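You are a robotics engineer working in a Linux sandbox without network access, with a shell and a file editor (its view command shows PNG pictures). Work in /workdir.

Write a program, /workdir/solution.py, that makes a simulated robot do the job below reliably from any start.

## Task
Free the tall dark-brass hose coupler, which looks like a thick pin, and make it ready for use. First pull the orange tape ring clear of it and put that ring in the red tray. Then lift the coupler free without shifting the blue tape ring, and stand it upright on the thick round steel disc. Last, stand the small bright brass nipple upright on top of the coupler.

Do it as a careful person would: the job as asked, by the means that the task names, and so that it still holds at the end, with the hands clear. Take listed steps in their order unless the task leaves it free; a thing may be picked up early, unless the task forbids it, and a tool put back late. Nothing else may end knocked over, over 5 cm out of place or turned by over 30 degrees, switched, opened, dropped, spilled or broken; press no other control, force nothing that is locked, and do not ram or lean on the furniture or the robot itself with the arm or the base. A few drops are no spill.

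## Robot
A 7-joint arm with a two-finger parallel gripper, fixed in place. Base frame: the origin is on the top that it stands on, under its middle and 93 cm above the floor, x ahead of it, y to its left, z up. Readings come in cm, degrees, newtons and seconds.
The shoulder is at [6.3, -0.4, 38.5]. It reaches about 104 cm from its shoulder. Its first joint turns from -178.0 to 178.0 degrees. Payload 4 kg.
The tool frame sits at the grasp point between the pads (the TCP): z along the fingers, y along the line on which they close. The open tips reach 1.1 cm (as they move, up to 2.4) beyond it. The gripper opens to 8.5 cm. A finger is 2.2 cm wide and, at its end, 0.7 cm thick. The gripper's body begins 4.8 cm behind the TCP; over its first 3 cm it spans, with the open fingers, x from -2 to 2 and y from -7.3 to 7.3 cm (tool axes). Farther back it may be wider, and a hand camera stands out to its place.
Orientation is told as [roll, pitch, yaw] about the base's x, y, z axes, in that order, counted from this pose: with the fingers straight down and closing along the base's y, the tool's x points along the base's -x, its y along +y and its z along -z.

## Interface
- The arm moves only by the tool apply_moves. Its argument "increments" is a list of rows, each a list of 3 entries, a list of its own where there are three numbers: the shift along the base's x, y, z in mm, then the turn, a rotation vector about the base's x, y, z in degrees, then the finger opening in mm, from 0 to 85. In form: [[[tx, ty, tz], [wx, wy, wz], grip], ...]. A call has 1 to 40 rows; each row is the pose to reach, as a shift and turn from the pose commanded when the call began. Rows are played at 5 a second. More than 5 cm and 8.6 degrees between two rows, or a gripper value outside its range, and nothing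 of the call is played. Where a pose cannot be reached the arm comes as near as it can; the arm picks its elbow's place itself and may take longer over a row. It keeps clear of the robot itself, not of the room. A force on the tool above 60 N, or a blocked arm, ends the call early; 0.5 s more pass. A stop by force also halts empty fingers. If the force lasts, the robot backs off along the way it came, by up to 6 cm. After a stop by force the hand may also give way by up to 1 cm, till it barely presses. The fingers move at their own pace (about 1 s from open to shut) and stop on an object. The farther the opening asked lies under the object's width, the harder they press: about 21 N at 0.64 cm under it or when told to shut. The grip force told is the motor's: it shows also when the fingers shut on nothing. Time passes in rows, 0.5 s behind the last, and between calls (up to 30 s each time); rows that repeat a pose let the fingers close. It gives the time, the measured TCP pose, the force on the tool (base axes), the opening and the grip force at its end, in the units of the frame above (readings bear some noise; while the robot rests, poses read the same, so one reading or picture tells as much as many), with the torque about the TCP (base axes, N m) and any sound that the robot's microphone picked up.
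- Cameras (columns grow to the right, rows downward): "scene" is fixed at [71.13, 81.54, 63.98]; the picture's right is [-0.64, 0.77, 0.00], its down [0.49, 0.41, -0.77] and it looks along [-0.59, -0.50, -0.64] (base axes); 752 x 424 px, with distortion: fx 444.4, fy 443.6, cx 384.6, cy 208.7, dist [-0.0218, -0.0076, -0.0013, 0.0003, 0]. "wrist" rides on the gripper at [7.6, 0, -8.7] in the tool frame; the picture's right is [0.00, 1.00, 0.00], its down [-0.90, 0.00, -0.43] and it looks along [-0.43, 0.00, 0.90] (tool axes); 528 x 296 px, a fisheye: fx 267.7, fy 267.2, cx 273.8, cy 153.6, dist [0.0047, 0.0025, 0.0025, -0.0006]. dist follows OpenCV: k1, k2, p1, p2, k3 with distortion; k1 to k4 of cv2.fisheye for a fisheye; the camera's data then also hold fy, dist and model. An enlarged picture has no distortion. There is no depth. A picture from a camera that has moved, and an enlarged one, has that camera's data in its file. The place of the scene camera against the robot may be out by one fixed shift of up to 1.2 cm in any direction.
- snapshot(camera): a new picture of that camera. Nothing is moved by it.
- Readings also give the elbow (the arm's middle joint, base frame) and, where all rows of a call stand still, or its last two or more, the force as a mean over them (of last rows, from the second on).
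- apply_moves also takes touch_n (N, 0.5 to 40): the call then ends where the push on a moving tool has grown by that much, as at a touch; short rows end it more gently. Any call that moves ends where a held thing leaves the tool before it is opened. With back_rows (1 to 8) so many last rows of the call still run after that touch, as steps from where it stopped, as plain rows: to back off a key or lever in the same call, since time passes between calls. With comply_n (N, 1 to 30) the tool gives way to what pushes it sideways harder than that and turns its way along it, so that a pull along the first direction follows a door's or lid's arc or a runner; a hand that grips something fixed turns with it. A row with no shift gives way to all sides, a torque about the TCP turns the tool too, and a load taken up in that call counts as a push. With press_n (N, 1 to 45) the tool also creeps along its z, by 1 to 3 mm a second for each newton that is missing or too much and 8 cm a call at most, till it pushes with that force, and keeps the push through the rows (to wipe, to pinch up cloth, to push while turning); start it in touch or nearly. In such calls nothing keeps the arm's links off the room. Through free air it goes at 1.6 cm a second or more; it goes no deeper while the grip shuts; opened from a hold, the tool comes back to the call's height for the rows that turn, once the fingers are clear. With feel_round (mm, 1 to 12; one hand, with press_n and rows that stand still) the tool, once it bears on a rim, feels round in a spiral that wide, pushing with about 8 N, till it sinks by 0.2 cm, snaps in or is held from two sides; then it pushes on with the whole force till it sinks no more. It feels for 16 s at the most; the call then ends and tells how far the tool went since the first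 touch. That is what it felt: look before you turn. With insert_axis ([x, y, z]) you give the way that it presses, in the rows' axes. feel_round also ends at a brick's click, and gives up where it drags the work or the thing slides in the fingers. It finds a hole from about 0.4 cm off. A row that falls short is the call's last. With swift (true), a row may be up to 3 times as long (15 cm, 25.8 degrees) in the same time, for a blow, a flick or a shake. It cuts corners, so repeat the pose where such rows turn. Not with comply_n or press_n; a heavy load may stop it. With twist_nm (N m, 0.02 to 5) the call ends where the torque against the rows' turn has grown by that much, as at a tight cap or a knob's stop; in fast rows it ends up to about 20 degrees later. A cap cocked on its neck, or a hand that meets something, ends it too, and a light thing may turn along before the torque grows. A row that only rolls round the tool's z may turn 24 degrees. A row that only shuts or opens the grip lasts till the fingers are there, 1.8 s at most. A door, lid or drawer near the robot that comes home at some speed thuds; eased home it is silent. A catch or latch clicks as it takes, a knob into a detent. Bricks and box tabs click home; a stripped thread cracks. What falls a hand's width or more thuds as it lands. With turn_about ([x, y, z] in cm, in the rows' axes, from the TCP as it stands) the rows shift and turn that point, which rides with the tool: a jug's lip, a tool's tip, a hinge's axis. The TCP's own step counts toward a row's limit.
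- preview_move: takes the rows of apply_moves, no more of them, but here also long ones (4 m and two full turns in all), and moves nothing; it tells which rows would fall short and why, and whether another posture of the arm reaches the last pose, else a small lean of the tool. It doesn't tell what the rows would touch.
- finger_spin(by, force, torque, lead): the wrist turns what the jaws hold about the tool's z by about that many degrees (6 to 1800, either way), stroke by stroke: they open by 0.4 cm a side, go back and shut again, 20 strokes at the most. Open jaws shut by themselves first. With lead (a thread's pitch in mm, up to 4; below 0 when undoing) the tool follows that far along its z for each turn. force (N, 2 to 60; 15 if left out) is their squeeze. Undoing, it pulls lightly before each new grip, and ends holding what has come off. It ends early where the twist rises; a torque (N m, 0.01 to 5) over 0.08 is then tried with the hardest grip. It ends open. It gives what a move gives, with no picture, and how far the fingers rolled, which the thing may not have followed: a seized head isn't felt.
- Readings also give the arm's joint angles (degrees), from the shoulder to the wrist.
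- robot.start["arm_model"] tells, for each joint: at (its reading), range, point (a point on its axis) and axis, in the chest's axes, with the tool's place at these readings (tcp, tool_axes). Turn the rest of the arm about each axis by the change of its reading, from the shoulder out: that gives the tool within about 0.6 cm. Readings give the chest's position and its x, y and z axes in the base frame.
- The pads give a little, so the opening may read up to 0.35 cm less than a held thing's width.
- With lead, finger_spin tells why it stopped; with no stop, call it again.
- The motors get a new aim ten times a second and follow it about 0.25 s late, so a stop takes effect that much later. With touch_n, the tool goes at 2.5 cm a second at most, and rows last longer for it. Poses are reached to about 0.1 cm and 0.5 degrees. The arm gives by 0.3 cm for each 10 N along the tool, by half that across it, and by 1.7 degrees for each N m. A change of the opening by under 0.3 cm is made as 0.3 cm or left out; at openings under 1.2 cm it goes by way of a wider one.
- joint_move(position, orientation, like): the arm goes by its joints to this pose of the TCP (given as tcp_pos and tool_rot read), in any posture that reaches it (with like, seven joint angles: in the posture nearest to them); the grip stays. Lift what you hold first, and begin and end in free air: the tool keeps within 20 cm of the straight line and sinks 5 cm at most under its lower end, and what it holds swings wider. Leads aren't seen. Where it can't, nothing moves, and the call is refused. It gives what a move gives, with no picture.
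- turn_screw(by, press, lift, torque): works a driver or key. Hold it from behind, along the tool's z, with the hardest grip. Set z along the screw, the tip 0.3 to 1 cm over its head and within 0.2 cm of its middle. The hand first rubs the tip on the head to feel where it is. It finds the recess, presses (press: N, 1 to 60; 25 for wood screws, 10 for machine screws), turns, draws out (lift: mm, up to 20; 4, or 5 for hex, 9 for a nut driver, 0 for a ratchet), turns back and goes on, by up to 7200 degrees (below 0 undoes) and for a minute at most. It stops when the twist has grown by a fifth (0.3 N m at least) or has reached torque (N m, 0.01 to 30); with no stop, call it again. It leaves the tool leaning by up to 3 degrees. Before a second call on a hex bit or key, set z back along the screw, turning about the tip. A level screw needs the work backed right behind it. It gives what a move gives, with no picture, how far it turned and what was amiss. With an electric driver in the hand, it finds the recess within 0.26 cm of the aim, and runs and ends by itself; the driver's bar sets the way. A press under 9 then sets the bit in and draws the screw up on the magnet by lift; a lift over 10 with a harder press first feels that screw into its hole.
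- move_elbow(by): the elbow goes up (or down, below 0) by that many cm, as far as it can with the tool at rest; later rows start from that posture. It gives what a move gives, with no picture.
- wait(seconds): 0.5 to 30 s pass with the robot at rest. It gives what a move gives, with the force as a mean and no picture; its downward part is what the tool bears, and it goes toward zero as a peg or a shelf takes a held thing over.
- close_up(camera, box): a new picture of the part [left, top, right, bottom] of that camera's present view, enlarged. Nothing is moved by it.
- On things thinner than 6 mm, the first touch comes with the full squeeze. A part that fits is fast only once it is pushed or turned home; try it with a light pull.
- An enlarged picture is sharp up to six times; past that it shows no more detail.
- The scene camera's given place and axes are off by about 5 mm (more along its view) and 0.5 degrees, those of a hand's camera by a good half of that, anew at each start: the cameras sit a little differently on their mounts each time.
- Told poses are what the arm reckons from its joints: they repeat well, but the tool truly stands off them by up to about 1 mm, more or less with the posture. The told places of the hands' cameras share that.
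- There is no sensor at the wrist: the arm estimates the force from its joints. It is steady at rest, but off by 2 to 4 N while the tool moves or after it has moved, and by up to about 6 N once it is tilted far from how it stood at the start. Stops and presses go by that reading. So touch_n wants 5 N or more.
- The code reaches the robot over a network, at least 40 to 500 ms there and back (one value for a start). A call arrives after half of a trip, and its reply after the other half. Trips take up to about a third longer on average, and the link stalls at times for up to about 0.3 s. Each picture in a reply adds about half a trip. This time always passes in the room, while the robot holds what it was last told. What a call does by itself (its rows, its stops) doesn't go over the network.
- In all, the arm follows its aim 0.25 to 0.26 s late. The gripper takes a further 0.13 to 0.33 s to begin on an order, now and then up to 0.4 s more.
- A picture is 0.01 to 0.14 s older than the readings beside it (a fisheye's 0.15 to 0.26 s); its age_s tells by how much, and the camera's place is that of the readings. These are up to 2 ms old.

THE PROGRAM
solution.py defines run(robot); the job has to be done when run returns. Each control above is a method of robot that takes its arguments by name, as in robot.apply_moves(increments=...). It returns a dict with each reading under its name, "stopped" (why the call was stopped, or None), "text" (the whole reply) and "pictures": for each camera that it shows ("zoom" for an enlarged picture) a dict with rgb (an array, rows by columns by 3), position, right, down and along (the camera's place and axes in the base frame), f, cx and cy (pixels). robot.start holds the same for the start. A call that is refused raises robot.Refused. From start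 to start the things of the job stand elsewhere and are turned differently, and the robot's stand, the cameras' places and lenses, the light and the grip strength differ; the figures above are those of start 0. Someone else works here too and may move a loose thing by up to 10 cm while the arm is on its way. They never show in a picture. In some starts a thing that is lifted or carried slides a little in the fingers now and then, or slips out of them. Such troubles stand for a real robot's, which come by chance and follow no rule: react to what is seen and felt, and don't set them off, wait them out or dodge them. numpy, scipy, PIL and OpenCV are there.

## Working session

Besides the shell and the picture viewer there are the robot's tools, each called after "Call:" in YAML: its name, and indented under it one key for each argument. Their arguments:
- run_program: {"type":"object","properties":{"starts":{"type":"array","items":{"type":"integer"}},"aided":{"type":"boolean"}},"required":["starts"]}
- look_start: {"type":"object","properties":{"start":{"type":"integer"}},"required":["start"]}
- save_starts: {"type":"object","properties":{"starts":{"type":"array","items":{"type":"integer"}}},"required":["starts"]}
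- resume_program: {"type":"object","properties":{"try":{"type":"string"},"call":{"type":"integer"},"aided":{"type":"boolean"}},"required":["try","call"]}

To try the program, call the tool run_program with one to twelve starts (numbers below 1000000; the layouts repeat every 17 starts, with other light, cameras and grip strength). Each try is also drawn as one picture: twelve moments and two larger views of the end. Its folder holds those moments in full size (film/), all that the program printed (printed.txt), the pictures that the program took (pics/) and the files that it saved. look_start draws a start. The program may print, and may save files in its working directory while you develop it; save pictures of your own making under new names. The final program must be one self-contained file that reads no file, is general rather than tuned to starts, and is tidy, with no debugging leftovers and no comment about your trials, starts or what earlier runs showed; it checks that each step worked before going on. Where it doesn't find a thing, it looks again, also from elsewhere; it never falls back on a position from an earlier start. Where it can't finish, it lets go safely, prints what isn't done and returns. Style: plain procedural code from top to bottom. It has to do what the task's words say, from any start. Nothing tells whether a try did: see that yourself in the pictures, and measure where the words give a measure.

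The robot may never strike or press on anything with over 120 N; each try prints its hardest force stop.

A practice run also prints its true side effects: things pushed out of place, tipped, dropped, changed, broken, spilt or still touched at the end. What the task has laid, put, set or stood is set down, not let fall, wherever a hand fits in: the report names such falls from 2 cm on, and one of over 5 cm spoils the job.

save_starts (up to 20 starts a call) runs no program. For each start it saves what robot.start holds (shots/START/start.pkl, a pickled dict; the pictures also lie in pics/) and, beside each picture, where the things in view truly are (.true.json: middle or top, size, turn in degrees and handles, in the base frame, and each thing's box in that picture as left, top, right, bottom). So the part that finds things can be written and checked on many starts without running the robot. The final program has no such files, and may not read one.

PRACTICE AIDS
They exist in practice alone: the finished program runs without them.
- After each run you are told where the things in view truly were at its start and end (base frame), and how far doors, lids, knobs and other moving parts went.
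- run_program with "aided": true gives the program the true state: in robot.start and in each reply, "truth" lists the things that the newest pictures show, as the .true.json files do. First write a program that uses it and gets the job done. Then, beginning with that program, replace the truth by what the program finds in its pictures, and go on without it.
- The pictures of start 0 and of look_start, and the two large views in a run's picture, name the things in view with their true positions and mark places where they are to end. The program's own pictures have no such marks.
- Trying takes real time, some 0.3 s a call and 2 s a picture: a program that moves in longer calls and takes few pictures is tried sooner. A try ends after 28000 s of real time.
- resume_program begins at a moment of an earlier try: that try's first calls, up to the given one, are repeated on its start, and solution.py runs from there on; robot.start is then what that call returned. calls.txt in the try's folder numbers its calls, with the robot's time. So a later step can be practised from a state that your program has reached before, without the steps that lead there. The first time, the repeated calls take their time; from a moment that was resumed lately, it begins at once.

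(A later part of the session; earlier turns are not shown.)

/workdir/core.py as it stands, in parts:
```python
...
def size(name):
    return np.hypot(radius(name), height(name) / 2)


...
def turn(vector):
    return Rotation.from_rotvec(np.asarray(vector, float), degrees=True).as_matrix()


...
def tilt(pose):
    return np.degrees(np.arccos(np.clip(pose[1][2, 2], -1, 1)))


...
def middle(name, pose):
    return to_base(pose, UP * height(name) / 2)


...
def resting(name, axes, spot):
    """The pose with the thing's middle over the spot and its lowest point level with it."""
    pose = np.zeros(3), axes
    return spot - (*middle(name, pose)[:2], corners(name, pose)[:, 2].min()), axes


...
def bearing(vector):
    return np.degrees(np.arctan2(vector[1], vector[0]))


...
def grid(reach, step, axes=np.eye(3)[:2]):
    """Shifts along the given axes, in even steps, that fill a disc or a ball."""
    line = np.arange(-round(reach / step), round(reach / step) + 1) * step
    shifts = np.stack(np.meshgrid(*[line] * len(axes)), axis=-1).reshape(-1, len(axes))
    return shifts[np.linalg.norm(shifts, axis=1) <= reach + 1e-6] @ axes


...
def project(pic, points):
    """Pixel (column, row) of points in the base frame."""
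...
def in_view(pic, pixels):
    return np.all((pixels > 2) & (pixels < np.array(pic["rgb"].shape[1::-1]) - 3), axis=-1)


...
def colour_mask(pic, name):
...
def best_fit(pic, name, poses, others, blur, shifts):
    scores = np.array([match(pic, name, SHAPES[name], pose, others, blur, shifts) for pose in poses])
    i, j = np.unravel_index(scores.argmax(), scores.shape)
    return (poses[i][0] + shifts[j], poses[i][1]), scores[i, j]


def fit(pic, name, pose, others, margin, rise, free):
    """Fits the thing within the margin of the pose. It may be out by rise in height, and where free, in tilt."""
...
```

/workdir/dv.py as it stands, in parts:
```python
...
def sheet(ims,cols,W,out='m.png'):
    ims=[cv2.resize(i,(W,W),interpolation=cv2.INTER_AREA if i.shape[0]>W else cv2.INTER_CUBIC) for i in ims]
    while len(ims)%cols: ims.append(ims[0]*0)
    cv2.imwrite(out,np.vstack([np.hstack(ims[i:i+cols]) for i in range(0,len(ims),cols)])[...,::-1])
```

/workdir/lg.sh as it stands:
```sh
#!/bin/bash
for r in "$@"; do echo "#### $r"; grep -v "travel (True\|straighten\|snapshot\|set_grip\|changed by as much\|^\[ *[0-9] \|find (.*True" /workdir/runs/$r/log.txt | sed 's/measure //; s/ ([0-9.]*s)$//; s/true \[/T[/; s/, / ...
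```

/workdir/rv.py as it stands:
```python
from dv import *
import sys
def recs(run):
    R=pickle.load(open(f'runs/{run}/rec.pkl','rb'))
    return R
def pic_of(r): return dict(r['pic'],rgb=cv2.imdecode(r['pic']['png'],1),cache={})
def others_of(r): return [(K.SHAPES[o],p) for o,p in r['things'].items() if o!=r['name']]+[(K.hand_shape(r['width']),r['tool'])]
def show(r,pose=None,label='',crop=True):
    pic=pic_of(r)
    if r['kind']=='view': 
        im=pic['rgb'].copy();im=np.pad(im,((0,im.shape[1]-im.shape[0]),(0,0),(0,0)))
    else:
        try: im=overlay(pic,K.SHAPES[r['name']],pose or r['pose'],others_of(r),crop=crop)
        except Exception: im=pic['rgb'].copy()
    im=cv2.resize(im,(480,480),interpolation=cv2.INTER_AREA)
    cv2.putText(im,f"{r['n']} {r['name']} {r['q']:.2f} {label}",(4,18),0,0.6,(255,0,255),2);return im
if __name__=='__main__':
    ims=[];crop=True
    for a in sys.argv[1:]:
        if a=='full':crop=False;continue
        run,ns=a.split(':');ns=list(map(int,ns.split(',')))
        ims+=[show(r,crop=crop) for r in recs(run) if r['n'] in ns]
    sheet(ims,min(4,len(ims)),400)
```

Call:
run_program:
  starts: [10,12,13,14,16,3]
  aided: true

```text
start 10: the program ran to its end; ended at 1201 s after 831 calls; force stops 0; side effects: air nipple tipped; picture: runs/010_start10/film.png
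truly, at the start (base frame, cm): nineteen millimetre orange insulating tape middle [19.8, 55.2, 4.2], turned -45.0 degrees; red sorting tray middle [2.8, 55.2, 2.1], turned -45.0 degrees; hose coupler middle [19.8, 55.2, 3.8], turned -45.0 degrees; steel flange middle [31.5, 68.2, 1.7], turned -45.0 degrees; hose nipple middle [49.0, 75.0, 1.5], turned 108.0 degrees; thirty millimetre blue insulating tape middle [19.8, 55.2, 1.8], turned -45.0 degrees
truly, at the end (base frame, cm): nineteen millimetre orange insulating tape middle [2.8, 55.2, 1.7], turned -33.0 degrees; red sorting tray middle [2.8, 55.2, 2.1], turned -45.0 degrees; hose coupler middle [31.4, 68.3, 6.6], turned -51.0 degrees; steel flange middle [31.5, 68.2, 1.7], turned -45.0 degrees; hose nipple middle [47.1, 77.9, 0.8], turned -165.0 degrees; thirty millimetre blue insulating tape middle [19.8, 55.2, 1.8], turned -45.0 degrees; strap buckle middle [22.1, 67.6, 1.0], turned -35.0 degrees; repair mat middle [16.3, 63.6, 0.2], turned -43.0 degrees; tape dispenser middle [32.4, 87.4, 3.6], turned 19.0 degrees; torch middle [19.5, 94.3, 2.3], turned 24.0 degrees; black cable middle [3.2, 79.8, 0.5]; first bench drawer middle [10.9, 56.3, -14.0], slid to 0.0 (shut 0.0, open 39.7); clamp jaw middle [53.1, 97.3, 0.8], turned -40.0 degrees
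truly, parts that move: first bench drawer slides from 0 (shut) to 397 (open) mm: 0 at the start, 0 to 0 on the way, 0 at the end; second bench drawer slides from 0 (shut) to 397 (open) mm: 0 at the start, 0 to 0 on the way, 0 at the end; spot lamp switch turns from 0 (shut) to 50 (open) degrees: 50 at the start, 50 to 50 on the way, 50 at the end; moisture meter switch turns from 0 (shut) to 50 (open) degrees: -0 at the start, -0 to -0 on the way, -0 at the end; third bench drawer slides from 0 (shut) to 397 (open) mm: 0 at the start, 0 to 0 on the way, 0 at the end
Not done: the nipple is not set down on the coupler.

start 12: the program ran to its end; ended at 369 s after 254 calls; force stops 0; side effects: air nipple tipped; air nipple was dropped, not set down; picture: runs/010_start12/film.png
truly, at the start (base frame, cm): nineteen millimetre orange insulating tape middle [23.3, 58.7, 4.2], turned -45.0 degrees; red sorting tray middle [6.3, 58.7, 2.1], turned -45.0 degrees; hose coupler middle [23.3, 58.7, 3.8], turned -45.0 degrees; steel flange middle [35.0, 71.8, 1.7], turned -45.0 degrees; hose nipple middle [55.0, 77.1, 1.5], turned 140.0 degrees; thirty millimetre blue insulating tape middle [23.3, 58.7, 1.8], turned -45.0 degrees; repair mat middle [19.8, 67.2, 0.2], turned -43.0 degrees; battery pack middle [-4.6, 36.4, 4.6], turned 45.0 degrees; strap buckle middle [25.6, 71.2, 1.0], turned -35.0 degrees; battery holder middle [-4.6, 36.4, 1.0], turned 45.0 degrees; first bench drawer middle [14.4, 59.8, -14.0], slid to 0.0 (shut 0.0, open 39.7); black cable middle [6.7, 83.3, 0.5]
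truly, at the end (base frame, cm): nineteen millimetre orange insulating tape middle [6.3, 58.7, 1.7], turned -39.0 degrees; red sorting tray middle [6.3, 58.7, 2.1], turned -45.0 degrees; hose coupler middle [34.9, 71.9, 6.6], turned -44.0 degrees; steel flange middle [35.0, 71.8, 1.7], turned -45.0 degrees; hose nipple middle [40.3, 87.0, 0.8], turned -82.0 degrees; thirty millimetre blue insulating tape middle [23.3, 58.7, 1.8], turned -45.0 degrees; strap buckle middle [25.6, 71.2, 1.0], turned -35.0 degrees; repair mat middle [19.8, 67.2, 0.2], turned -43.0 degrees; tape dispenser middle [35.9, 90.9, 3.6], turned 19.0 degrees; black cable middle [6.7, 83.3, 0.5]; torch middle [23.0, 97.9, 2.3], turned 24.0 degrees; first bench drawer middle [14.4, 59.8, -14.0], slid to 0.0 (shut 0.0, open 39.7)
truly, parts that move: first bench drawer slides from 0 (shut) to 397 (open) mm: 0 at the start, 0 to 0 on the way, 0 at the end; second bench drawer slides from 0 (shut) to 397 (open) mm: 0 at the start, 0 to 0 on the way, 0 at the end; moisture meter switch turns from 0 (shut) to 50 (open) degrees: -0 at the start, -0 to -0 on the way, -0 at the end; third bench drawer slides from 0 (shut) to 397 (open) mm: 0 at the start, 0 to 0 on the way, 0 at the end
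Not done: the nipple is not set down on the coupler.

start 13: the program ran to its end; ended at 1428 s after 966 calls; force stops 0; side effects: air nipple tipped; air nipple was dropped, not set down; picture: runs/010_start13/film.png
truly, at the start (base frame, cm): nineteen millimetre orange insulating tape middle [19.8, 55.2, 4.2], turned -45.0 degrees; red sorting tray middle [2.8, 55.2, 2.1], turned -45.0 degrees; hose coupler middle [19.8, 55.2, 3.8], turned -45.0 degrees; steel flange middle [31.5, 68.2, 1.7], turned -45.0 degrees; hose nipple middle [45.3, 76.5, 1.5], turned 107.0 degrees; thirty millimetre blue insulating tape middle [19.8, 55.2, 1.8], turned -45.0 degrees
truly, at the end (base frame, cm): nineteen millimetre orange insulating tape middle [2.8, 55.1, 1.7], turned -37.0 degrees; red sorting tray middle [2.8, 55.2, 2.1], turned -45.0 degrees; hose coupler middle [31.7, 68.2, 6.6], turned -52.0 degrees; steel flange middle [31.5, 68.2, 1.7], turned -45.0 degrees; hose nipple middle [48.9, 76.8, 0.8], turned 132.0 degrees; thirty millimetre blue insulating tape middle [19.8, 55.2, 1.8], turned -45.0 degrees; strap buckle middle [22.1, 67.6, 1.0], turned -35.0 degrees; repair mat middle [16.3, 63.6, 0.2], turned -43.0 degrees; tape dispenser middle [32.4, 87.4, 3.6], turned 19.0 degrees; black cable middle [3.2, 79.8, 0.5]; torch middle [19.5, 94.3, 2.3], turned 24.0 degrees; first bench drawer middle [10.9, 56.3, -14.0], slid to 0.0 (shut 0.0, open 39.7)
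truly, parts that move: first bench drawer slides from 0 (shut) to 397 (open) mm: 0 at the start, 0 to 0 on the way, 0 at the end; second bench drawer slides from 0 (shut) to 397 (open) mm: 0 at the start, 0 to 0 on the way, 0 at the end; moisture meter switch turns from 0 (shut) to 50 (open) degrees: -0 at the start, -0 to -0 on the way, -0 at the end
Not done: the nipple is not set down on the coupler.

start 14: the program ran to its end; ended at 1415 s after 840 calls; force stops 0; side effects: air nipple tipped; air nipple was dropped, not set down; picture: runs/010_start14/film.png
truly, at the start (base frame, cm): nineteen millimetre orange insulating tape middle [48.0, 25.0, 4.3], turned -90.0 degrees; red sorting tray middle [27.0, 37.3, 1.9], turned -85.0 degrees; hose coupler middle [48.0, 25.0, 3.8], turned -90.0 degrees; steel flange middle [65.5, 26.0, 1.7], turned -90.0 degrees; hose nipple middle [82.8, 22.4, 1.5], turned -112.0 degrees; thirty millimetre blue insulating tape middle [48.0, 25.0, 1.8], turned -90.0 degrees; repair mat middle [51.5, 33.5, 0.2], turned -88.0 degrees; strap buckle middle [58.4, 32.2, 1.0], turned -80.0 degrees
truly, at the end (base frame, cm): nineteen millimetre orange insulating tape middle [26.9, 37.2, 1.5], turned -89.0 degrees; red sorting tray middle [27.0, 37.3, 1.9], turned -85.0 degrees; hose coupler middle [65.4, 26.0, 6.6], turned -79.0 degrees; steel flange middle [65.5, 26.0, 1.7], turned -90.0 degrees; hose nipple middle [72.0, 29.7, 1.0], turned -120.0 degrees; thirty millimetre blue insulating tape middle [48.0, 25.0, 1.8], turned -90.0 degrees; strap buckle middle [58.4, 32.2, 1.0], turned -80.0 degrees; tape dispenser middle [79.7, 38.8, 3.6], turned -26.0 degrees; repair mat middle [51.5, 33.5,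 0.2], turned -88.0 degrees; torch middle [75.5, 52.9, 2.3], turned -21.0 degrees; black cable middle [53.7, 54.1, 0.5]; black screwdriver middle [57.3, 30.9, -14.0], turned 88.0 degrees; clamp jaw middle [101.4, 31.2, 0.8], turned -85.0 degrees
truly, parts that move: first bench drawer slides from 0 (shut) to 397 (open) mm: 0 at the start, 0 to 0 on the way, 0 at the end; second bench drawer slides from 0 (shut) to 397 (open) mm: 0 at the start, 0 to 0 on the way, 0 at the end; spot lamp switch turns from 0 (shut) to 50 (open) degrees: 50 at the start, 50 to 50 on the way, 50 at the end; moisture meter switch turns from 0 (shut) to 50 (open) degrees: -0 at the start, -0 to -0 on the way, -0 at the end; heater mode dial turns from 0 (shut) to 120 (open) degrees: 0 at the start, 0 to 0 on the way, 0 at the end; heater fan turns from 0 (shut) to 360 (open) degrees: 0 at the start, 0 to 0 on the way, 0 at the end
Not done: the nipple is not set down on the coupler.

start 16: the program ran to its end; ended at 1367 s after 789 calls; force stops 0; side effects: air nipple tipped; picture: runs/010_start16/film.png
truly, at the start (base frame, cm): nineteen millimetre orange insulating tape middle [16.2, 51.6, 4.2], turned -45.0 degrees; red sorting tray middle [1.5, 54.1, 2.1], turned 32.0 degrees; hose coupler middle [16.2, 51.6, 3.8], turned -45.0 degrees; steel flange middle [27.9, 64.7, 1.7], turned -45.0 degrees; hose nipple middle [26.7, 51.2, 1.5], turned 84.0 degrees; thirty millimetre blue insulating tape middle [16.2, 51.6, 1.8], turned -45.0 degrees; battery pack middle [-11.7, 29.3, 4.6], turned 45.0 degrees; battery charger middle [-32.5, 39.6, 3.0], turned 45.0 degrees; battery holder middle [-11.7, 29.3, 1.0], turned 45.0 degrees; battery charger plug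 middle [-48.5, 44.3, 13.0], turned 45.0 degrees; battery charger cord middle [-43.8, 44.4, 2.6]; moisture meter switch middle [-22.4, 17.2, 3.2], turned to -0.0 degrees (shut 0.0, open 50.0); moisture meter middle [-25.2, 19.5, 1.2], turned 135.0 degrees; repair mat middle [12.7, 60.1, 0.2], turned -43.0 degrees; black cable middle [-0.4, 76.2, 0.5]; scale tare button middle [-41.2, 21.3, 3.9], slid to -0.0 (shut 0.0, open 0.3)
truly, at the end (base frame, cm): nineteen millimetre orange insulating tape middle [1.5, 54.2, 1.7], turned -44.0 degrees; red sorting tray middle [1.5, 54.1, 2.1], turned 32.0 degrees; hose coupler middle [28.5, 64.2, 6.6], turned -7.0 degrees; steel flange middle [27.9, 64.7, 1.7], turned -45.0 degrees; hose nipple middle [27.5, 52.9, 0.8], turned 148.0 degrees; thirty millimetre blue insulating tape middle [16.3, 51.6, 1.8], turned -45.0 degrees; strap buckle middle [18.5, 64.1, 1.0], turned -35.0 degrees; repair mat middle [12.7, 60.1, 0.2], turned -43.0 degrees; tape dispenser middle [28.9, 83.9, 3.6], turned 19.0 degrees; black cable middle [-0.4, 76.2, 0.5]; torch middle [15.9, 90.8, 2.3], turned 24.0 degrees; first bench drawer middle [7.4, 52.7, -14.0], slid to 0.0 (shut 0.0, open 39.7)
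truly, parts that move: moisture meter switch turns from 0 (shut) to 50 (open) degrees: -0 at the start, -0 to -0 on the way, -0 at the end; scale tare button slides from 0 (shut) to 3 (open) mm: -0 at the start, -0 to -0 on the way, -0 at the end; first bench drawer slides from 0 (shut) to 397 (open) mm: 0 at the start, 0 to 0 on the way, 0 at the end; second bench drawer slides from 0 (shut) to 397 (open) mm: 0 at the start, 0 to 0 on the way, 0 at the end; third bench drawer slides from 0 (shut) to 397 (open) mm: 0 at the start, 0 to 0 on the way, 0 at the end
Not done: the nipple is not set down on the coupler.

start 3: the program ran to its end; ended at 269 s after 178 calls; force stops 0; side effects: air nipple tipped; air nipple was dropped, not set down; picture: runs/010_start3/film.png
truly, at the start (base frame, cm): nineteen millimetre orange insulating tape middle [19.8, 55.2, 4.2], turned -45.0 degrees; red sorting tray middle [2.8, 55.2, 2.1], turned -45.0 degrees; hose coupler middle [19.8, 55.2, 3.8], turned -45.0 degrees; steel flange middle [31.4, 68.2, 1.7], turned -45.0 degrees; hose nipple middle [46.7, 77.0, 1.5], turned 118.0 degrees; thirty millimetre blue insulating tape middle [19.8, 55.2, 1.8], turned -45.0 degrees
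truly, at the end (base frame, cm): nineteen millimetre orange insulating tape middle [2.8, 55.2, 1.7], turned -37.0 degrees; red sorting tray middle [2.8, 55.2, 2.1], turned -45.0 degrees; hose coupler middle [31.5, 68.3, 6.6], turned -45.0 degrees; steel flange middle [31.4, 68.2, 1.7], turned -45.0 degrees; hose nipple middle [40.3, 77.1, 0.8], turned 5.0 degrees; thirty millimetre blue insulating tape middle [19.8, 55.2, 1.8], turned -45.0 degrees; strap buckle middle [22.0, 67.6, 1.0], turned -35.0 degrees; repair mat middle [16.2, 63.6, 0.2], turned -43.0 degrees; tape dispenser middle [32.4, 87.4, 3.6], turned 19.0 degrees; black cable middle [3.2, 79.8, 0.5]; torch middle [19.4, 94.3, 2.3], turned 24.0 degrees; first bench drawer middle [10.9, 56.3, -14.0], slid to 0.0 (shut 0.0, open 39.7)
truly, parts that move: first bench drawer slides from 0 (shut) to 397 (open) mm: 0 at the start, 0 to 0 on the way, 0 at the end; second bench drawer slides from 0 (shut) to 397 (open) mm: 0 at the start, 0 to 0 on the way, 0 at the end; moisture meter switch turns from 0 (shut) to 50 (open) degrees: -0 at the start, -0 to -0 on the way, -0 at the end; third bench drawer slides from 0 (shut) to 397 (open) mm: 0 at the start, 0 to 0 on the way, 0 at the end
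The robot refused a call: row 1 steps farther than a row can; nothing moved
Not done: the nipple is not set down on the coupler.
```

```bash
cd /workdir; for s in 10 13; do W=190 ./lg.sh 010_start$s | sed -n '/DROP/,$p' | grep -v " NO \|wrist coupler\|wrist disc" | head -24; done
```

```text
[117  161.4] DROP nipple [34.27,70.0,12.37,16.98,64.3]
[122  171.4] transfer (('nipple','coupler'),True,'done',['coupler','ring'],'==')
[137  181.4] wrist nipple q=0.60 OK  [32.29,68.42,13.52] tilt 176 err [-16.69,-8.41,11.22] T[48.9,76.8,0.8] tilt 105
[139  181.4] plan_pick ('nipple',1,0,None)
[139  181.4] plan_pick ('nipple',3,0,None)
[140  181.4]    preview would fall short: row 5,6 (row 5: joint 4 at its end (1 is at the shoulder); short by 2.0 cm and 19.0 degrees; another posture of the arm reaches the last pose)
[140  181.4] plan_pick ('nipple',3,100,None)
[140  181.4] transfer (('nipple','coupler'),False,'done',['coupler','ring'],'==')
[157  217.9] wrist nipple q=0.88 OK  [31.39,67.87,14.04] tilt 174 err [-17.59,-8.79,11.75] T[48.9,76.8,0.8] tilt 105
[157  217.9] plan_pick ('nipple',1,0,None)
[157  217.9] plan_pick ('nipple',3,0,None)
[158  217.9] plan_pick ('nipple',3,100,{'width': 2.1,'beside': 0.0,'depth': 0.6,'stance': [30.2,67.7,14.7,189.9,-40.0],'lean': 37.7})
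[163  231.6] pick ('nipple',False)
[163  231.6] transfer (('nipple','coupler'),True,'done',['coupler','ring'],'==')
[180  257.6] wrist nipple q=0.87 OK  [31.19,67.62,14.48] tilt 171 err [-17.6,-8.96,12.2] T[48.9,76.8,0.8] tilt 105
[180  257.6] plan_pick ('nipple',1,0,None)
[180  257.6] plan_pick ('nipple',3,0,None)
[181  257.6] plan_pick ('nipple',3,100,{'width': 2.1,'beside': 0.0,'depth': 0.6,'stance': [30.5,66.4,14.4,61.3,60.0],'lean': -29.5})
[186  267.4] pick ('nipple',False)
[186  267.4] transfer (('nipple','coupler'),True,'done',['coupler','ring'],'==')
[200  272.7] scene coupler q=0.81 OK  [30.29,67.53,3.12] tilt 0 err [-1.21,-0.87,0.02] T[31.5,68.4,6.6] tilt 0
[217  307.4] wrist nipple q=0.84 OK  [31.17,67.53,14.63] tilt 165 err [-17.5,-8.97,12.38] T[48.9,76.8,0.8] tilt 105
[217  307.4] transfer (('nipple','coupler'),False,'done',['coupler','ring'],'==')
[235  315.7] plan_pick ('coupler',1,0,{'width': 2.4,'beside': 0.0,'depth': 1.0,'stance': [31.1,67.4,9.3,70.0,60.0],'lean': 60.5})
```

```bash
cd /workdir && for s in 3 12; do echo "#### $s"; sed -n '/DROP/,$p' runs/010_start$s/log.txt | grep -v "snapshot\|wrist coupler\|wrist disc" | cut -c1-190 | head -32; done
```

```text
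#### 3
[ 93  136.1] DROP nipple [42.2, 72.34, 10.64, 51.94, 72.66]
[ 94  138.3] set_grip (4.4, 4.35, 0.0, [42.15, 72.33, 10.64, 51.84, 72.5]) (0.0s)
[ 96  141.2] set_grip (3.4, 3.35, 0.0, [42.15, 72.34, 10.64, 51.84, 72.5]) (0.0s)
[ 98  145.1] transfer (('nipple', 'coupler'), True, 'done', ['coupler', 'ring'], '==============================') (1.9s)
[ 98  145.1] straighten [73.0, 72.0, 2.0, 94.0, -22.0, -59.0, 4.0] (0.0s)
[100  148.8] travel (True, [29.4, 62.8, 20.0, 69.9, 25.1], 'j', [72.0, 45.0, 5.0, 85.0, -10.0, 25.0, 8.0]) (0.1s)
[103  149.9] find ('coupler', True) (0.4s)
[105  153.4] travel (True, [41.2, 69.2, 20.1, 63.6, 24.9], 'j', [66.0, 58.0, 7.0, 55.0, -10.0, 42.0, 6.0]) (0.0s)
[108  154.5] measure wrist nipple q=0.00 NO  [43.93, 74.61, 1.0] tilt 37 err [3.07, -3.2, 1.39] true [40.3, 77.1, 0.8] tilt 105 (1.5s)
[110  154.5] measure wrist nipple q=0.14 NO  [40.72, 76.14, 0.11] tilt 0 err [0.42, -0.96, 0.81] true [40.3, 77.1, 0.8] tilt 105 (0.6s)
[111  154.5] measure wrist nipple q=0.04 NO  [54.72, 62.39, 0.12] tilt 0 err [14.42, -14.71, 0.82] true [40.3, 77.1, 0.8] tilt 105 (0.7s)
[112  154.5] measure wrist nipple q=0.06 NO  [67.97, 49.29, 0.16] tilt 0 err [27.67, -27.81, 0.86] true [40.3, 77.1, 0.8] tilt 105 (0.7s)
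[113  154.5] measure wrist nipple q=0.18 NO  [40.79, 77.11, 3.65] tilt 166 err [0.12, 0.07, 1.4] true [40.3, 77.1, 0.8] tilt 105 (0.4s)
[114  154.5] measure wrist nipple q=0.00 NO  [65.91, 51.5, 1.47] tilt 105 err [26.87, -26.32, 0.28] true [40.3, 77.1, 0.8] tilt 105 (0.6s)
[115  154.5] measure wrist nipple q=0.14 NO  [49.47, 68.36, 3.1] tilt 167 err [9.35, -9.03, 0.84] true [40.3, 77.1, 0.8] tilt 105 (0.4s)
[117  154.5] measure scene nipple q=0.26 NO  [41.38, 75.61, 0.35] tilt 18 err [1.28, -1.9, 0.98] true [40.3, 77.1, 0.8] tilt 105 (0.9s)
[118  154.5] measure scene nipple q=0.24 NO  [32.25, 68.03, 3.02] tilt 10 err [-8.31, -9.09, 3.7] true [40.3, 77.1, 0.8] tilt 105 (0.6s)
[119  154.5] measure scene nipple q=-0.01 NO  [-3.81, 25.99, 0.15] tilt 0 err [-44.11, -51.11, 0.85] true [40.3, 77.1, 0.8] tilt 105 (1.0s)
[120  154.5] measure scene nipple q=0.40 NO  [42.6, 75.36, 3.54] tilt 167 err [2.05, -1.51, 1.27] true [40.3, 77.1, 0.8] tilt 105 (0.4s)
[121  154.5] measure scene nipple q=0.21 NO  [34.17, 67.48, 6.05] tilt 165 err [-6.46, -9.82, 3.8] true [40.3, 77.1, 0.8] tilt 105 (0.4s)
[122  154.5] measure scene nipple q=0.17 NO  [27.49, 12.25, 1.51] tilt 106 err [-13.94, -65.75, 0.28] true [40.3, 77.1, 0.8] tilt 105 (0.7s)
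[124  180.8] travel (True, [48.4, 64.3, 20.0, 113.2, 35.1], 'j', [37.0, 70.0, -27.0, 40.0, -9.0, 60.0, 73.0]) (0.1s)
[127  181.9] measure wrist nipple q=0.25 NO  [41.19, 76.23, 0.75] tilt 26 err [0.74, -1.5, 1.3] true [40.3, 77.1, 0.8] tilt 105 (1.2s)
[129  181.9] measure wrist nipple q=0.23 NO  [40.61, 76.44, 0.37] tilt 0 err [0.31, -0.66, 1.07] true [40.3, 77.1, 0.8] tilt 105 (0.9s)
[130  181.9] measure wrist nipple q=0.17 NO  [33.35, 67.89, 9.96] tilt 0 err [-6.95, -9.21, 10.66] true [40.3, 77.1, 0.8] tilt 105 (1.1s)
[131  181.9] measure wrist nipple q=0.05 NO  [46.24, 60.95, 0.14] tilt 0 err [5.94, -16.15, 0.84] true [40.3, 77.1, 0.8] tilt 105 (1.0s)
[132  181.9] measure wrist nipple q=0.40 NO  [41.13, 75.67, 2.94] tilt 159 err [0.49, -1.0, 0.74] true [40.3, 77.1, 0.8] tilt 105 (0.6s)
[133  181.9] measure wrist nipple q=0.00 NO  [28.23, 68.94, 6.1] tilt 180 err [-12.07, -8.16, 3.8] true [40.3, 77.1, 0.8] tilt 105 (0.5s)
[134  181.9] measure wrist nipple q=0.16 NO  [25.91, 68.8, 3.35] tilt 170 err [-14.62, -8.39, 1.07] true [40.3, 77.1, 0.8] tilt 105 (0.5s)
[136  181.9] measure scene nipple q=0.27 NO  [41.12, 75.73, 0.35] tilt 18 err [1.02, -1.78, 0.98] true [40.3, 77.1, 0.8] tilt 105 (1.2s)
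[137  181.9] measure scene nipple q=0.14 NO  [32.33, 67.52, 3.1] tilt 0 err [-7.97, -9.58, 3.8] true [40.3, 77.1, 0.8] tilt 105 (0.7s)
[138  181.9] measure scene nipple q=0.11 NO  [32.84, 67.7, 3.1] tilt 0 err [-7.46, -9.4, 3.8] true [40.3, 77.1, 0.8] tilt 105 (0.7s)
#### 12
[139  198.5] DROP nipple [45.11, 76.76, 12.38, 69.43, 82.97]
[140  200.5] set_grip (4.4, 4.45, 0.1, [45.15, 76.77, 12.37, 69.42, 82.91]) (0.0s)
[142  203.4] set_grip (3.4, 3.46, 0.0, [45.15, 76.78, 12.37, 69.42, 82.91]) (0.0s)
[144  207.3] transfer (('nipple', 'coupler'), True, 'done', ['coupler', 'ring'], '==============================') (1.8s)
[144  207.3] straighten [40.0, 85.0, -32.0, 82.0, 22.0, -58.0, 24.0] (0.0s)
[146  211.4] travel (True, [32.8, 66.5, 20.0, 68.5, 25.1], 'j', [76.0, 51.0, 17.0, 74.0, -23.0, 33.0, 17.0]) (0.1s)
[149  212.5] find ('coupler', True) (0.5s)
[151  215.7] travel (True, [41.2, 69.5, 20.0, 63.6, 35.1], 'j', [69.0, 54.0, 13.0, 70.0, -26.0, 22.0, 20.0]) (0.0s)
[154  216.8] measure wrist nipple q=0.00 NO  [46.23, 79.61, 0.95] tilt 38 err [5.6, -8.25, 1.33] true [40.3, 87.0, 0.8] tilt 105 (1.4s)
[156  216.8] measure wrist nipple q=0.00 NO  [33.61, 72.18, 3.03] tilt 0 err [-6.69, -14.82, 3.73] true [40.3, 87.0, 0.8] tilt 105 (0.4s)
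[157  216.8] measure wrist nipple q=0.37 NO  [39.9, 85.52, 3.33] tilt 170 err [-0.28, -1.24, 1.05] true [40.3, 87.0, 0.8] tilt 105 (0.6s)
[158  216.8] measure wrist nipple q=0.00 NO  [33.42, 72.53, 6.03] tilt 180 err [-6.88, -14.47, 3.73] true [40.3, 87.0, 0.8] tilt 105 (0.4s)
[159  216.8] measure wrist nipple q=0.15 NO  [68.26, 86.36, 2.13] tilt 122 err [28.6, 0.46, 0.53] true [40.3, 87.0, 0.8] tilt 105 (0.7s)
[161  216.8] measure scene nipple q=0.14 NO  [39.39, 86.7, 0.15] tilt 0 err [-0.91, -0.3, 0.85] true [40.3, 87.0, 0.8] tilt 105 (0.9s)
[162  216.8] measure scene nipple q=0.27 NO  [39.75, 86.28, 1.94] tilt 123 err [-1.47, 0.15, 0.34] true [40.3, 87.0, 0.8] tilt 105 (0.5s)
[163  216.8] measure scene nipple q=0.20 NO  [30.13, 15.24, 3.17] tilt 161 err [-10.31, -72.22, 0.96] true [40.3, 87.0, 0.8] tilt 105 (0.6s)
[164  216.8] measure scene nipple q=0.25 NO  [-6.44, 20.67, 1.69] tilt 116 err [-47.99, -65.86, 0.22] true [40.3, 87.0, 0.8] tilt 105 (0.7s)
[166  241.8] travel (True, [55.6, 58.3, 20.1, 113.6, 54.9], 'j', [19.0, 80.0, -47.0, 39.0, -10.0, 62.0, 91.0]) (0.1s)
[169  242.9] measure wrist nipple q=0.00 NO  [46.23, 79.61, 0.95] tilt 38 err [5.6, -8.25, 1.33] true [40.3, 87.0, 0.8] tilt 105 (1.1s)
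[171  242.9] measure wrist nipple q=0.20 NO  [65.74, 75.29, 0.11] tilt 0 err [25.44, -11.71, 0.81] true [40.3, 87.0, 0.8] tilt 105 (0.9s)
[172  242.9] measure wrist nipple q=0.30 NO  [34.68, 71.57, 3.08] tilt 0 err [-5.62, -15.43, 3.78] true [40.3, 87.0, 0.8] tilt 105 (0.5s)
[173  242.9] measure wrist nipple q=0.21 NO  [37.8, 70.08, 10.15] tilt 0 err [-2.5, -16.92, 10.85] true [40.3, 87.0, 0.8] tilt 105 (0.8s)
[174  242.9] measure wrist nipple q=0.00 NO  [34.26, 70.78, 4.19] tilt 90 err [-5.08, -15.07, 3.39] true [40.3, 87.0, 0.8] tilt 105 (0.5s)
[175  242.9] measure wrist nipple q=0.20 NO  [29.96, 76.83, 4.45] tilt 111 err [-11.68, -10.56, 3.11] true [40.3, 87.0, 0.8] tilt 105 (0.5s)
[176  242.9] measure wrist nipple q=0.28 NO  [37.77, 69.79, 11.44] tilt 96 err [-3.45, -16.04, 10.47] true [40.3, 87.0, 0.8] tilt 105 (0.6s)
[178  242.9] measure scene nipple q=0.13 NO  [39.34, 86.77, 0.15] tilt 0 err [-0.96, -0.23, 0.85] true [40.3, 87.0, 0.8] tilt 105 (1.1s)
[179  242.9] measure scene nipple q=0.13 NO  [36.05, 71.2, 9.88] tilt 0 err [-4.25, -15.8, 10.58] true [40.3, 87.0, 0.8] tilt 105 (0.9s)
[180  242.9] measure scene nipple q=0.27 NO  [34.67, 71.98, 10.32] tilt 23 err [-5.15, -15.34, 10.9] true [40.3, 87.0, 0.8] tilt 105 (0.7s)
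[181  242.9] measure scene nipple q=0.47 OK  [30.31, 74.92, 3.67] tilt 173 err [-10.05, -11.91, 1.38] true [40.3, 87.0, 0.8] tilt 105 (0.6s)
[183  274.8] travel (True, [33.5, 69.8, 20.0, 122.1, 25.3], 'j', [52.0, 67.0, -27.0, 42.0, 3.0, 62.0, 61.0]) (0.1s)
[186  275.9] measure wrist nipple q=0.00 NO  [30.31, 74.92, 3.67] tilt 173 err [-10.05, -11.91, 1.38] true [40.3, 87.0, 0.8] tilt 105 (0.5s)
[188  275.9] measure wrist nipple q=0.16 NO  [39.13, 86.45, 0.19] tilt 0 err [-1.17, -0.55, 0.89] true [40.3, 87.0, 0.8] tilt 105 (0.7s)
```

```bash
cd /workdir && cat > nv.py <<'EOF'
from rv import *
def views(run,cam='wrist'):
    out=[]
    for r in recs(run):
        t=r['truth'].get('nipple')
        if r['kind']=='view' and r['camera']==cam and t and t['tilt']>50 and not r['held'] and t['centre'][2]<5:
            out.append(r)
    return out
if __name__=='__main__':
    ims=[]
    for s in (3,10,12,13,14,16):
        V=views(f'010_start{s}');print(s,len(V),V[0]['truth']['nipple'] if s==3 else '')
        seen=[];k=0
        for r in V:
            pic=pic_of(r);c=np.array(r['truth']['nipple']['centre']);p=K.project(pic,c)
            if K.in_view(pic,p) and all(np.linalg.norm(r['tool'][0]-q)>3 for q in seen) and k<4:
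                seen.append(r['tool'][0]);k+=1
                im=cv2.getRectSubPix(pic['rgb'],(56,56),tuple(map(float,p)));m=cv2.getRectSubPix(K.colour_mask(pic,'nipple').astype(np.uint8)*255,(56,56),tuple(map(float,p)))
                ims+=[im,np.dstack([m]*3)]
        while len(ims)%8: ims.append(ims[0]*0)
    sheet(ims,8,150)
EOF
python3 nv.py
```

```text
3 9 {'name': 'hose nipple', 'centre': [40.3, 77.1, 0.8], 'size': [2.3, 2.0, 3.0], 'yaw': 5.0, 'tilt': 105, 'foot_top_z': [-1.0, 2.6]}
10 95 
12 17 
13 113 
14 91 
16 87 
```

View /workdir/m.png

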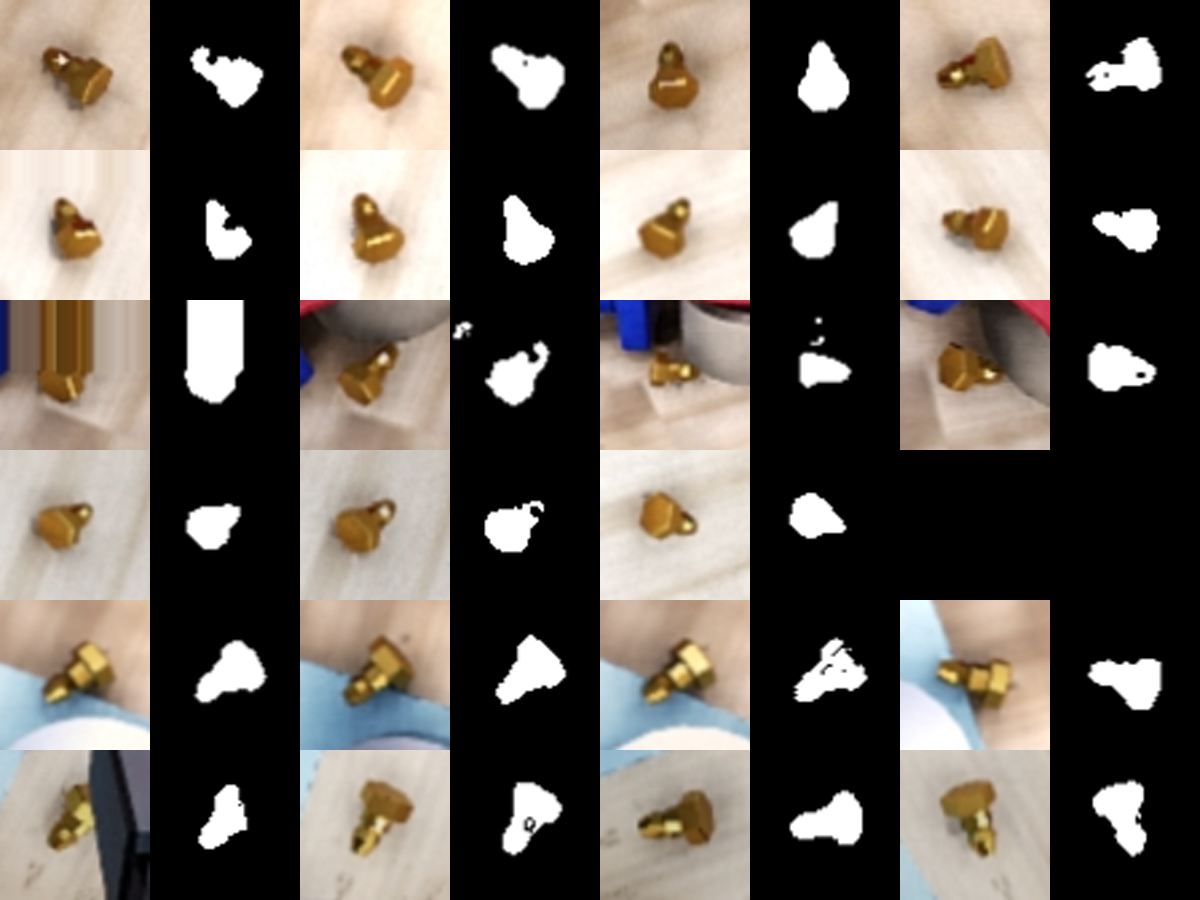

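```bash
cd /workdir && nproc; cat > nv2.py <<'EOF'
from rv import *
import time
from multiprocessing import Pool
def closeups(run):
    out=[];seen=[]
    for r in recs(run):
        t=r['truth'].get('nipple')
        if r['kind']=='measure' and r['name']=='nipple' and t and t['tilt']>50 and not r['held'] and t['centre'][2]<5:
            if np.linalg.norm((K.middle('nipple',r['guess'])-t['centre'])[:2])<1.8 and r['guess'][0][2]<4:
                key=np.array([*r['pic']['position'],*t['centre']])
                if all(np.linalg.norm(key-q)>2 for q in seen): seen.append(key);out.append(r)
    return out
def one(a):
    run,r=a
    pic=pic_of(r);name='nipple';oth=others_of(r);c=np.array(r['truth'][name]['centre'])
    g=K.middle(name,r['guess']);step=0.07+0.02*K.size(name);s=f"{run} {r['n']} {r['camera']} "
    t0=time.time();best=None
    for slant in (90,105,180):
        poses=[K.resting(name,K.turn(K.UP*y)@K.turn([0,slant,0]),np.array([*g[:2],0.15])) for y in range(0,360 if slant<180 else 60,15)]
        p,sc=K.best_fit(pic,name,poses,oth,1.2*step,K.grid(2.0,1.5*step))
        p2,q=K.fit(pic,name,p,oth,0.5,0.3 if r['camera']=='wrist' else 0.01,True)
        s+=f"| {slant}: {sc:.2f}->{q:.2f} t{K.tilt(p2):.0f} b{K.bearing(p2[1][:,2]):.0f} e{np.linalg.norm(K.middle(name,p2)-c):.1f} "
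        if best is None or q>best[1]: best=p2,q
    return s+f"{time.time()-t0:.1f}s yaw {r['truth'][name]['yaw']}",show(r,best[0],f'{best[1]:.2f}')
if __name__=='__main__':
    A=[(s,r) for s in (3,10,12,13,14,16) for r in closeups(f'010_start{s}')[:5]]
    R=Pool().map(one,A)
    for s,_ in R: print(s)
    sheet([i for _,i in R],7,170)
EOF
OMP_NUM_THREADS=1 python3 nv2.py
```

```text
2
3 110 wrist | 90: 0.23->0.63 t104 b119 e0.2 | 105: 0.38->0.63 t104 b119 e0.2 | 180: 0.34->0.45 t171 b82 e1.0 4.1s yaw 5.0
3 117 scene | 90: 0.25->0.32 t82 b107 e0.9 | 105: 0.37->0.68 t104 b118 e0.6 | 180: 0.29->0.38 t164 b135 e2.9 3.0s yaw 5.0
3 129 wrist | 90: 0.26->0.64 t106 b119 e0.4 | 105: 0.40->0.65 t106 b119 e0.4 | 180: 0.36->0.48 t158 b135 e1.1 3.0s yaw 5.0
3 148 wrist | 90: 0.21->0.58 t107 b118 e0.3 | 105: 0.33->0.58 t107 b118 e0.3 | 180: 0.24->0.38 t168 b-3 e0.9 4.4s yaw 5.0
3 169 wrist | 90: 0.24->0.79 t104 b119 e0.2 | 105: 0.37->0.79 t104 b119 e0.2 | 180: 0.20->0.26 t171 b17 e1.4 4.5s yaw 5.0
10 108 wrist | 90: 0.20->0.68 t102 b82 e0.2 | 105: 0.35->0.65 t104 b82 e0.4 | 180: 0.34->0.26 t177 b87 e1.6 4.1s yaw -165.0
10 112 scene | 90: 0.25->0.77 t104 b81 e0.7 | 105: 0.36->0.78 t104 b81 e0.7 | 180: 0.17->0.30 t171 b-95 e1.3 2.7s yaw -165.0
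10 122 wrist | 90: 0.27->0.65 t103 b81 e0.1 | 105: 0.35->0.66 t104 b80 e0.5 | 180: 0.31->0.33 t158 b98 e1.4 2.9s yaw -165.0
10 141 wrist | 90: 0.23->0.26 t95 b90 e0.6 | 105: 0.38->0.76 t104 b83 e0.4 | 180: 0.37->0.34 t172 b92 e2.1 2.8s yaw -165.0
10 191 wrist | 90: 0.24->0.73 t102 b84 e0.5 | 105: 0.36->0.71 t103 b83 e0.2 | 180: 0.28->0.43 t166 b66 e2.3 3.5s yaw -165.0
12 157 wrist | 90: 0.22->0.64 t108 b32 e0.2 | 105: 0.33->0.67 t104 b32 e0.5 | 180: 0.30->0.41 t176 b112 e1.2 2.8s yaw -82.0
12 161 scene | 90: 0.17->0.69 t105 b31 e0.7 | 105: 0.31->0.68 t105 b31 e0.6 | 180: 0.11->0.25 t167 b106 e1.1 3.8s yaw -82.0
12 188 wrist | 90: 0.22->0.58 t104 b31 e0.5 | 105: 0.34->0.58 t104 b31 e0.6 | 180: 0.27->0.40 t170 b102 e1.5 3.5s yaw -82.0
13 135 wrist | 90: 0.26->0.66 t106 b19 e0.4 | 105: 0.36->0.68 t106 b19 e0.4 | 180: 0.28->0.40 t166 b61 e1.5 3.0s yaw 132.0
14 113 wrist | 90: 0.35->0.78 t92 b150 e0.2 | 105: 0.28->0.79 t92 b150 e0.2 | 180: 0.28->0.22 t175 b-176 e1.1 2.8s yaw -120.0
14 132 wrist | 90: 0.26->0.71 t92 b150 e0.2 | 105: 0.22->0.32 t113 b-29 e1.5 | 180: 0.28->0.36 t169 b28 e1.5 4.0s yaw -120.0
14 275 wrist | 90: 0.28->0.74 t92 b149 e0.3 | 105: 0.26->0.38 t99 b-23 e1.7 | 180: 0.25->0.41 t159 b19 e0.9 4.0s yaw -120.0
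14 300 wrist | 90: 0.26->0.74 t92 b150 e0.2 | 105: 0.26->0.75 t92 b150 e0.3 | 180: 0.27->0.41 t160 b25 e1.0 3.8s yaw -120.0
16 111 wrist | 90: 0.21->0.71 t104 b-146 e0.2 | 105: 0.31->0.71 t104 b-145 e0.1 | 180: 0.26->0.32 t179 b148 e1.3 2.7s yaw 148.0
16 130 wrist | 90: 0.20->0.70 t104 b-145 e0.3 | 105: 0.34->0.70 t104 b-145 e0.3 | 180: 0.30->0.32 t170 b129 e1.7 2.9s yaw 148.0
16 148 wrist | 90: 0.20->0.72 t104 b-146 e0.2 | 105: 0.32->0.72 t104 b-145 e0.2 | 180: 0.25->0.29 t178 b126 e1.6 2.5s yaw 148.0
16 166 wrist | 90: 0.25->0.43 t81 b-147 e0.8 | 105: 0.26->0.73 t105 b-146 e0.1 | 180: 0.26->0.37 t159 b17 e1.3 4.0s yaw 148.0
16 202 wrist | 90: 0.17->0.38 t106 b-146 e0.2 | 105: 0.18->0.38 t105 b-146 e0.1 | 180: 0.18->0.17 t162 b-88 e0.9 3.7s yaw 148.0
```

View /workdir/m.png

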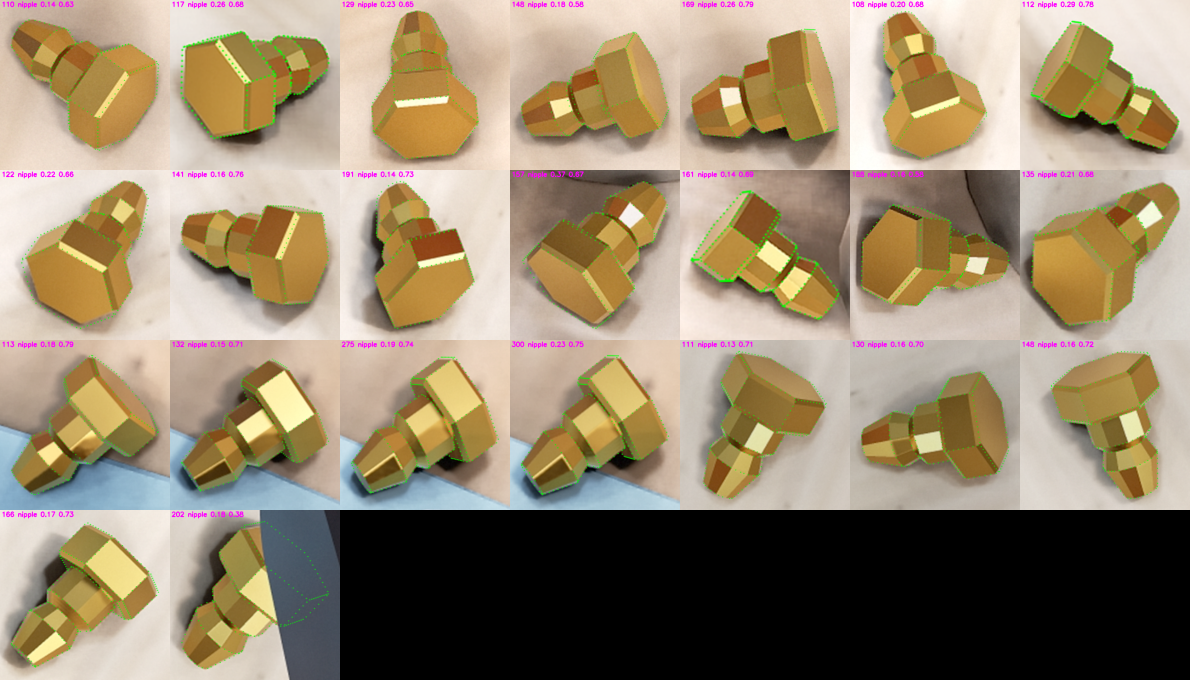

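```bash
cd /workdir && grep -v "measure\|snapshot" runs/010_start3/log.txt | tail -6 | cut -c1-330; for s in 10 14 16; do echo "## $s"; sed -n '/DROP/,$p' runs/010_start$s/log.txt | grep "STOP\|Trace\|pick\|aside" | cut -c1-250 | head -12; done
```

```text
[172  244.9]    preview would fall short: row 2 (row 2: joint 4 at its end (1 is at the shoulder); short by 2.5 cm and 85.0 degrees; another posture of the arm reaches the last pose)
[173  244.9]    preview would fall short: row 2 (row 2: joint 4 at its end (1 is at the shoulder); short by 2.6 cm and 85.0 degrees; another posture of the arm reaches the last pose)
[174  244.9] plan_pick ('nipple', 3, 100, {'width': 2.1, 'beside': 0.0, 'depth': 0.6, 'stance': [29.5, 68.2, 13.5, 178.0, -35.0], 'lean': 30.4}) (1.4s)
[175  262.4] set_grip (4.0, 3.95, 0.1, [22.82, 66.1, 19.97, 22.12, 25.1]) (0.0s)
[176  267.0]    STOP None [24.67, 66.99, 18.61] 3.95 [0.8, -0.8, 1.5] ['out of reach, approached as far as the arm can: row 14 (row 14: joint 4 at its end (1 is at the shoulder); short by 0.4 cm and 8.0 degrees)']
[177  268.8]    STOP None [24.64, 66.84, 20.77] 3.95 [0.0, 1.2, 0.1] ['out of reach, approached as far as the arm can: row 2 (row 2: joint 4 at its end (1 is at the shoulder); short by 2.2 cm and 0.0 degrees)']
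## 10
## 14
[ 95  168.4]    STOP None [74.64, 25.55, 13.71] 4.45 [-3.0, -1.8, -0.7] ['heard: thud']
[134  238.9] plan_pick ('nipple', 1, 0, None) (0.2s)
[134  238.9] plan_pick ('nipple', 3, 0, None) (0.2s)
[135  238.9] plan_pick ('nipple', 3, 100, {'width': 2.1, 'beside': 0.0, 'depth': 0.6, 'stance': [65.9, 25.2, 14.1, -65.8, -40.0], 'lean': 33.6}) (5.9s)
[140  268.5] pick ('nipple', False) (1.0s)
[157  295.4] plan_pick ('nipple', 1, 0, None) (0.1s)
[157  295.4] plan_pick ('nipple', 3, 0, None) (0.1s)
[158  295.4] plan_pick ('nipple', 3, 100, {'width': 2.1, 'beside': 0.0, 'depth': 0.6, 'stance': [65.4, 24.7, 14.6, -66.0, -40.0], 'lean': 34.6}) (4.5s)
[163  310.4] pick ('nipple', False) (0.9s)
[194  354.8] plan_pick ('nipple', 1, 0, None) (0.0s)
[194  354.8] plan_pick ('nipple', 3, 0, None) (0.0s)
[195  354.8] plan_pick ('nipple', 3, 100, {'width': 2.1, 'beside': 0.0, 'depth': 0.6, 'stance': [63.3, 25.2, 14.3, 19.7, 60.0], 'lean': -29.9}) (1.6s)
## 16
[180  311.0] plan_pick ('nipple', 1, 0, None) (0.0s)
[180  311.0] plan_pick ('nipple', 3, 0, None) (0.0s)
[181  311.0] plan_pick ('nipple', 3, 100, {'width': 2.1, 'beside': 0.0, 'depth': 0.6, 'stance': [27.3, 64.1, 12.8, 105.2, 60.0], 'lean': -28.5}) (1.7s)
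[186  334.5] pick ('nipple', False) (0.7s)
[203  358.7] plan_pick ('nipple', 1, 0, None) (0.0s)
[203  358.7] plan_pick ('nipple', 3, 0, None) (0.0s)
[204  358.7] plan_pick ('nipple', 3, 100, {'width': 2.1, 'beside': 0.0, 'depth': 0.3, 'stance': [27.0, 62.8, 13.6, 71.3, 60.0], 'lean': -28.5}) (1.5s)
[209  379.7] pick ('nipple', False) (0.7s)
[226  402.4] plan_pick ('nipple', 1, 0, None) (0.0s)
[226  402.4] plan_pick ('nipple', 3, 0, None) (0.0s)
[227  402.4] plan_pick ('nipple', 3, 100, {'width': 2.1, 'beside': 0.0, 'depth': 0.6, 'stance': [26.7, 63.0, 14.2, 46.5, 60.0], 'lean': -31.0}) (1.8s)
[232  412.4] pick ('nipple', False) (0.8s)
```

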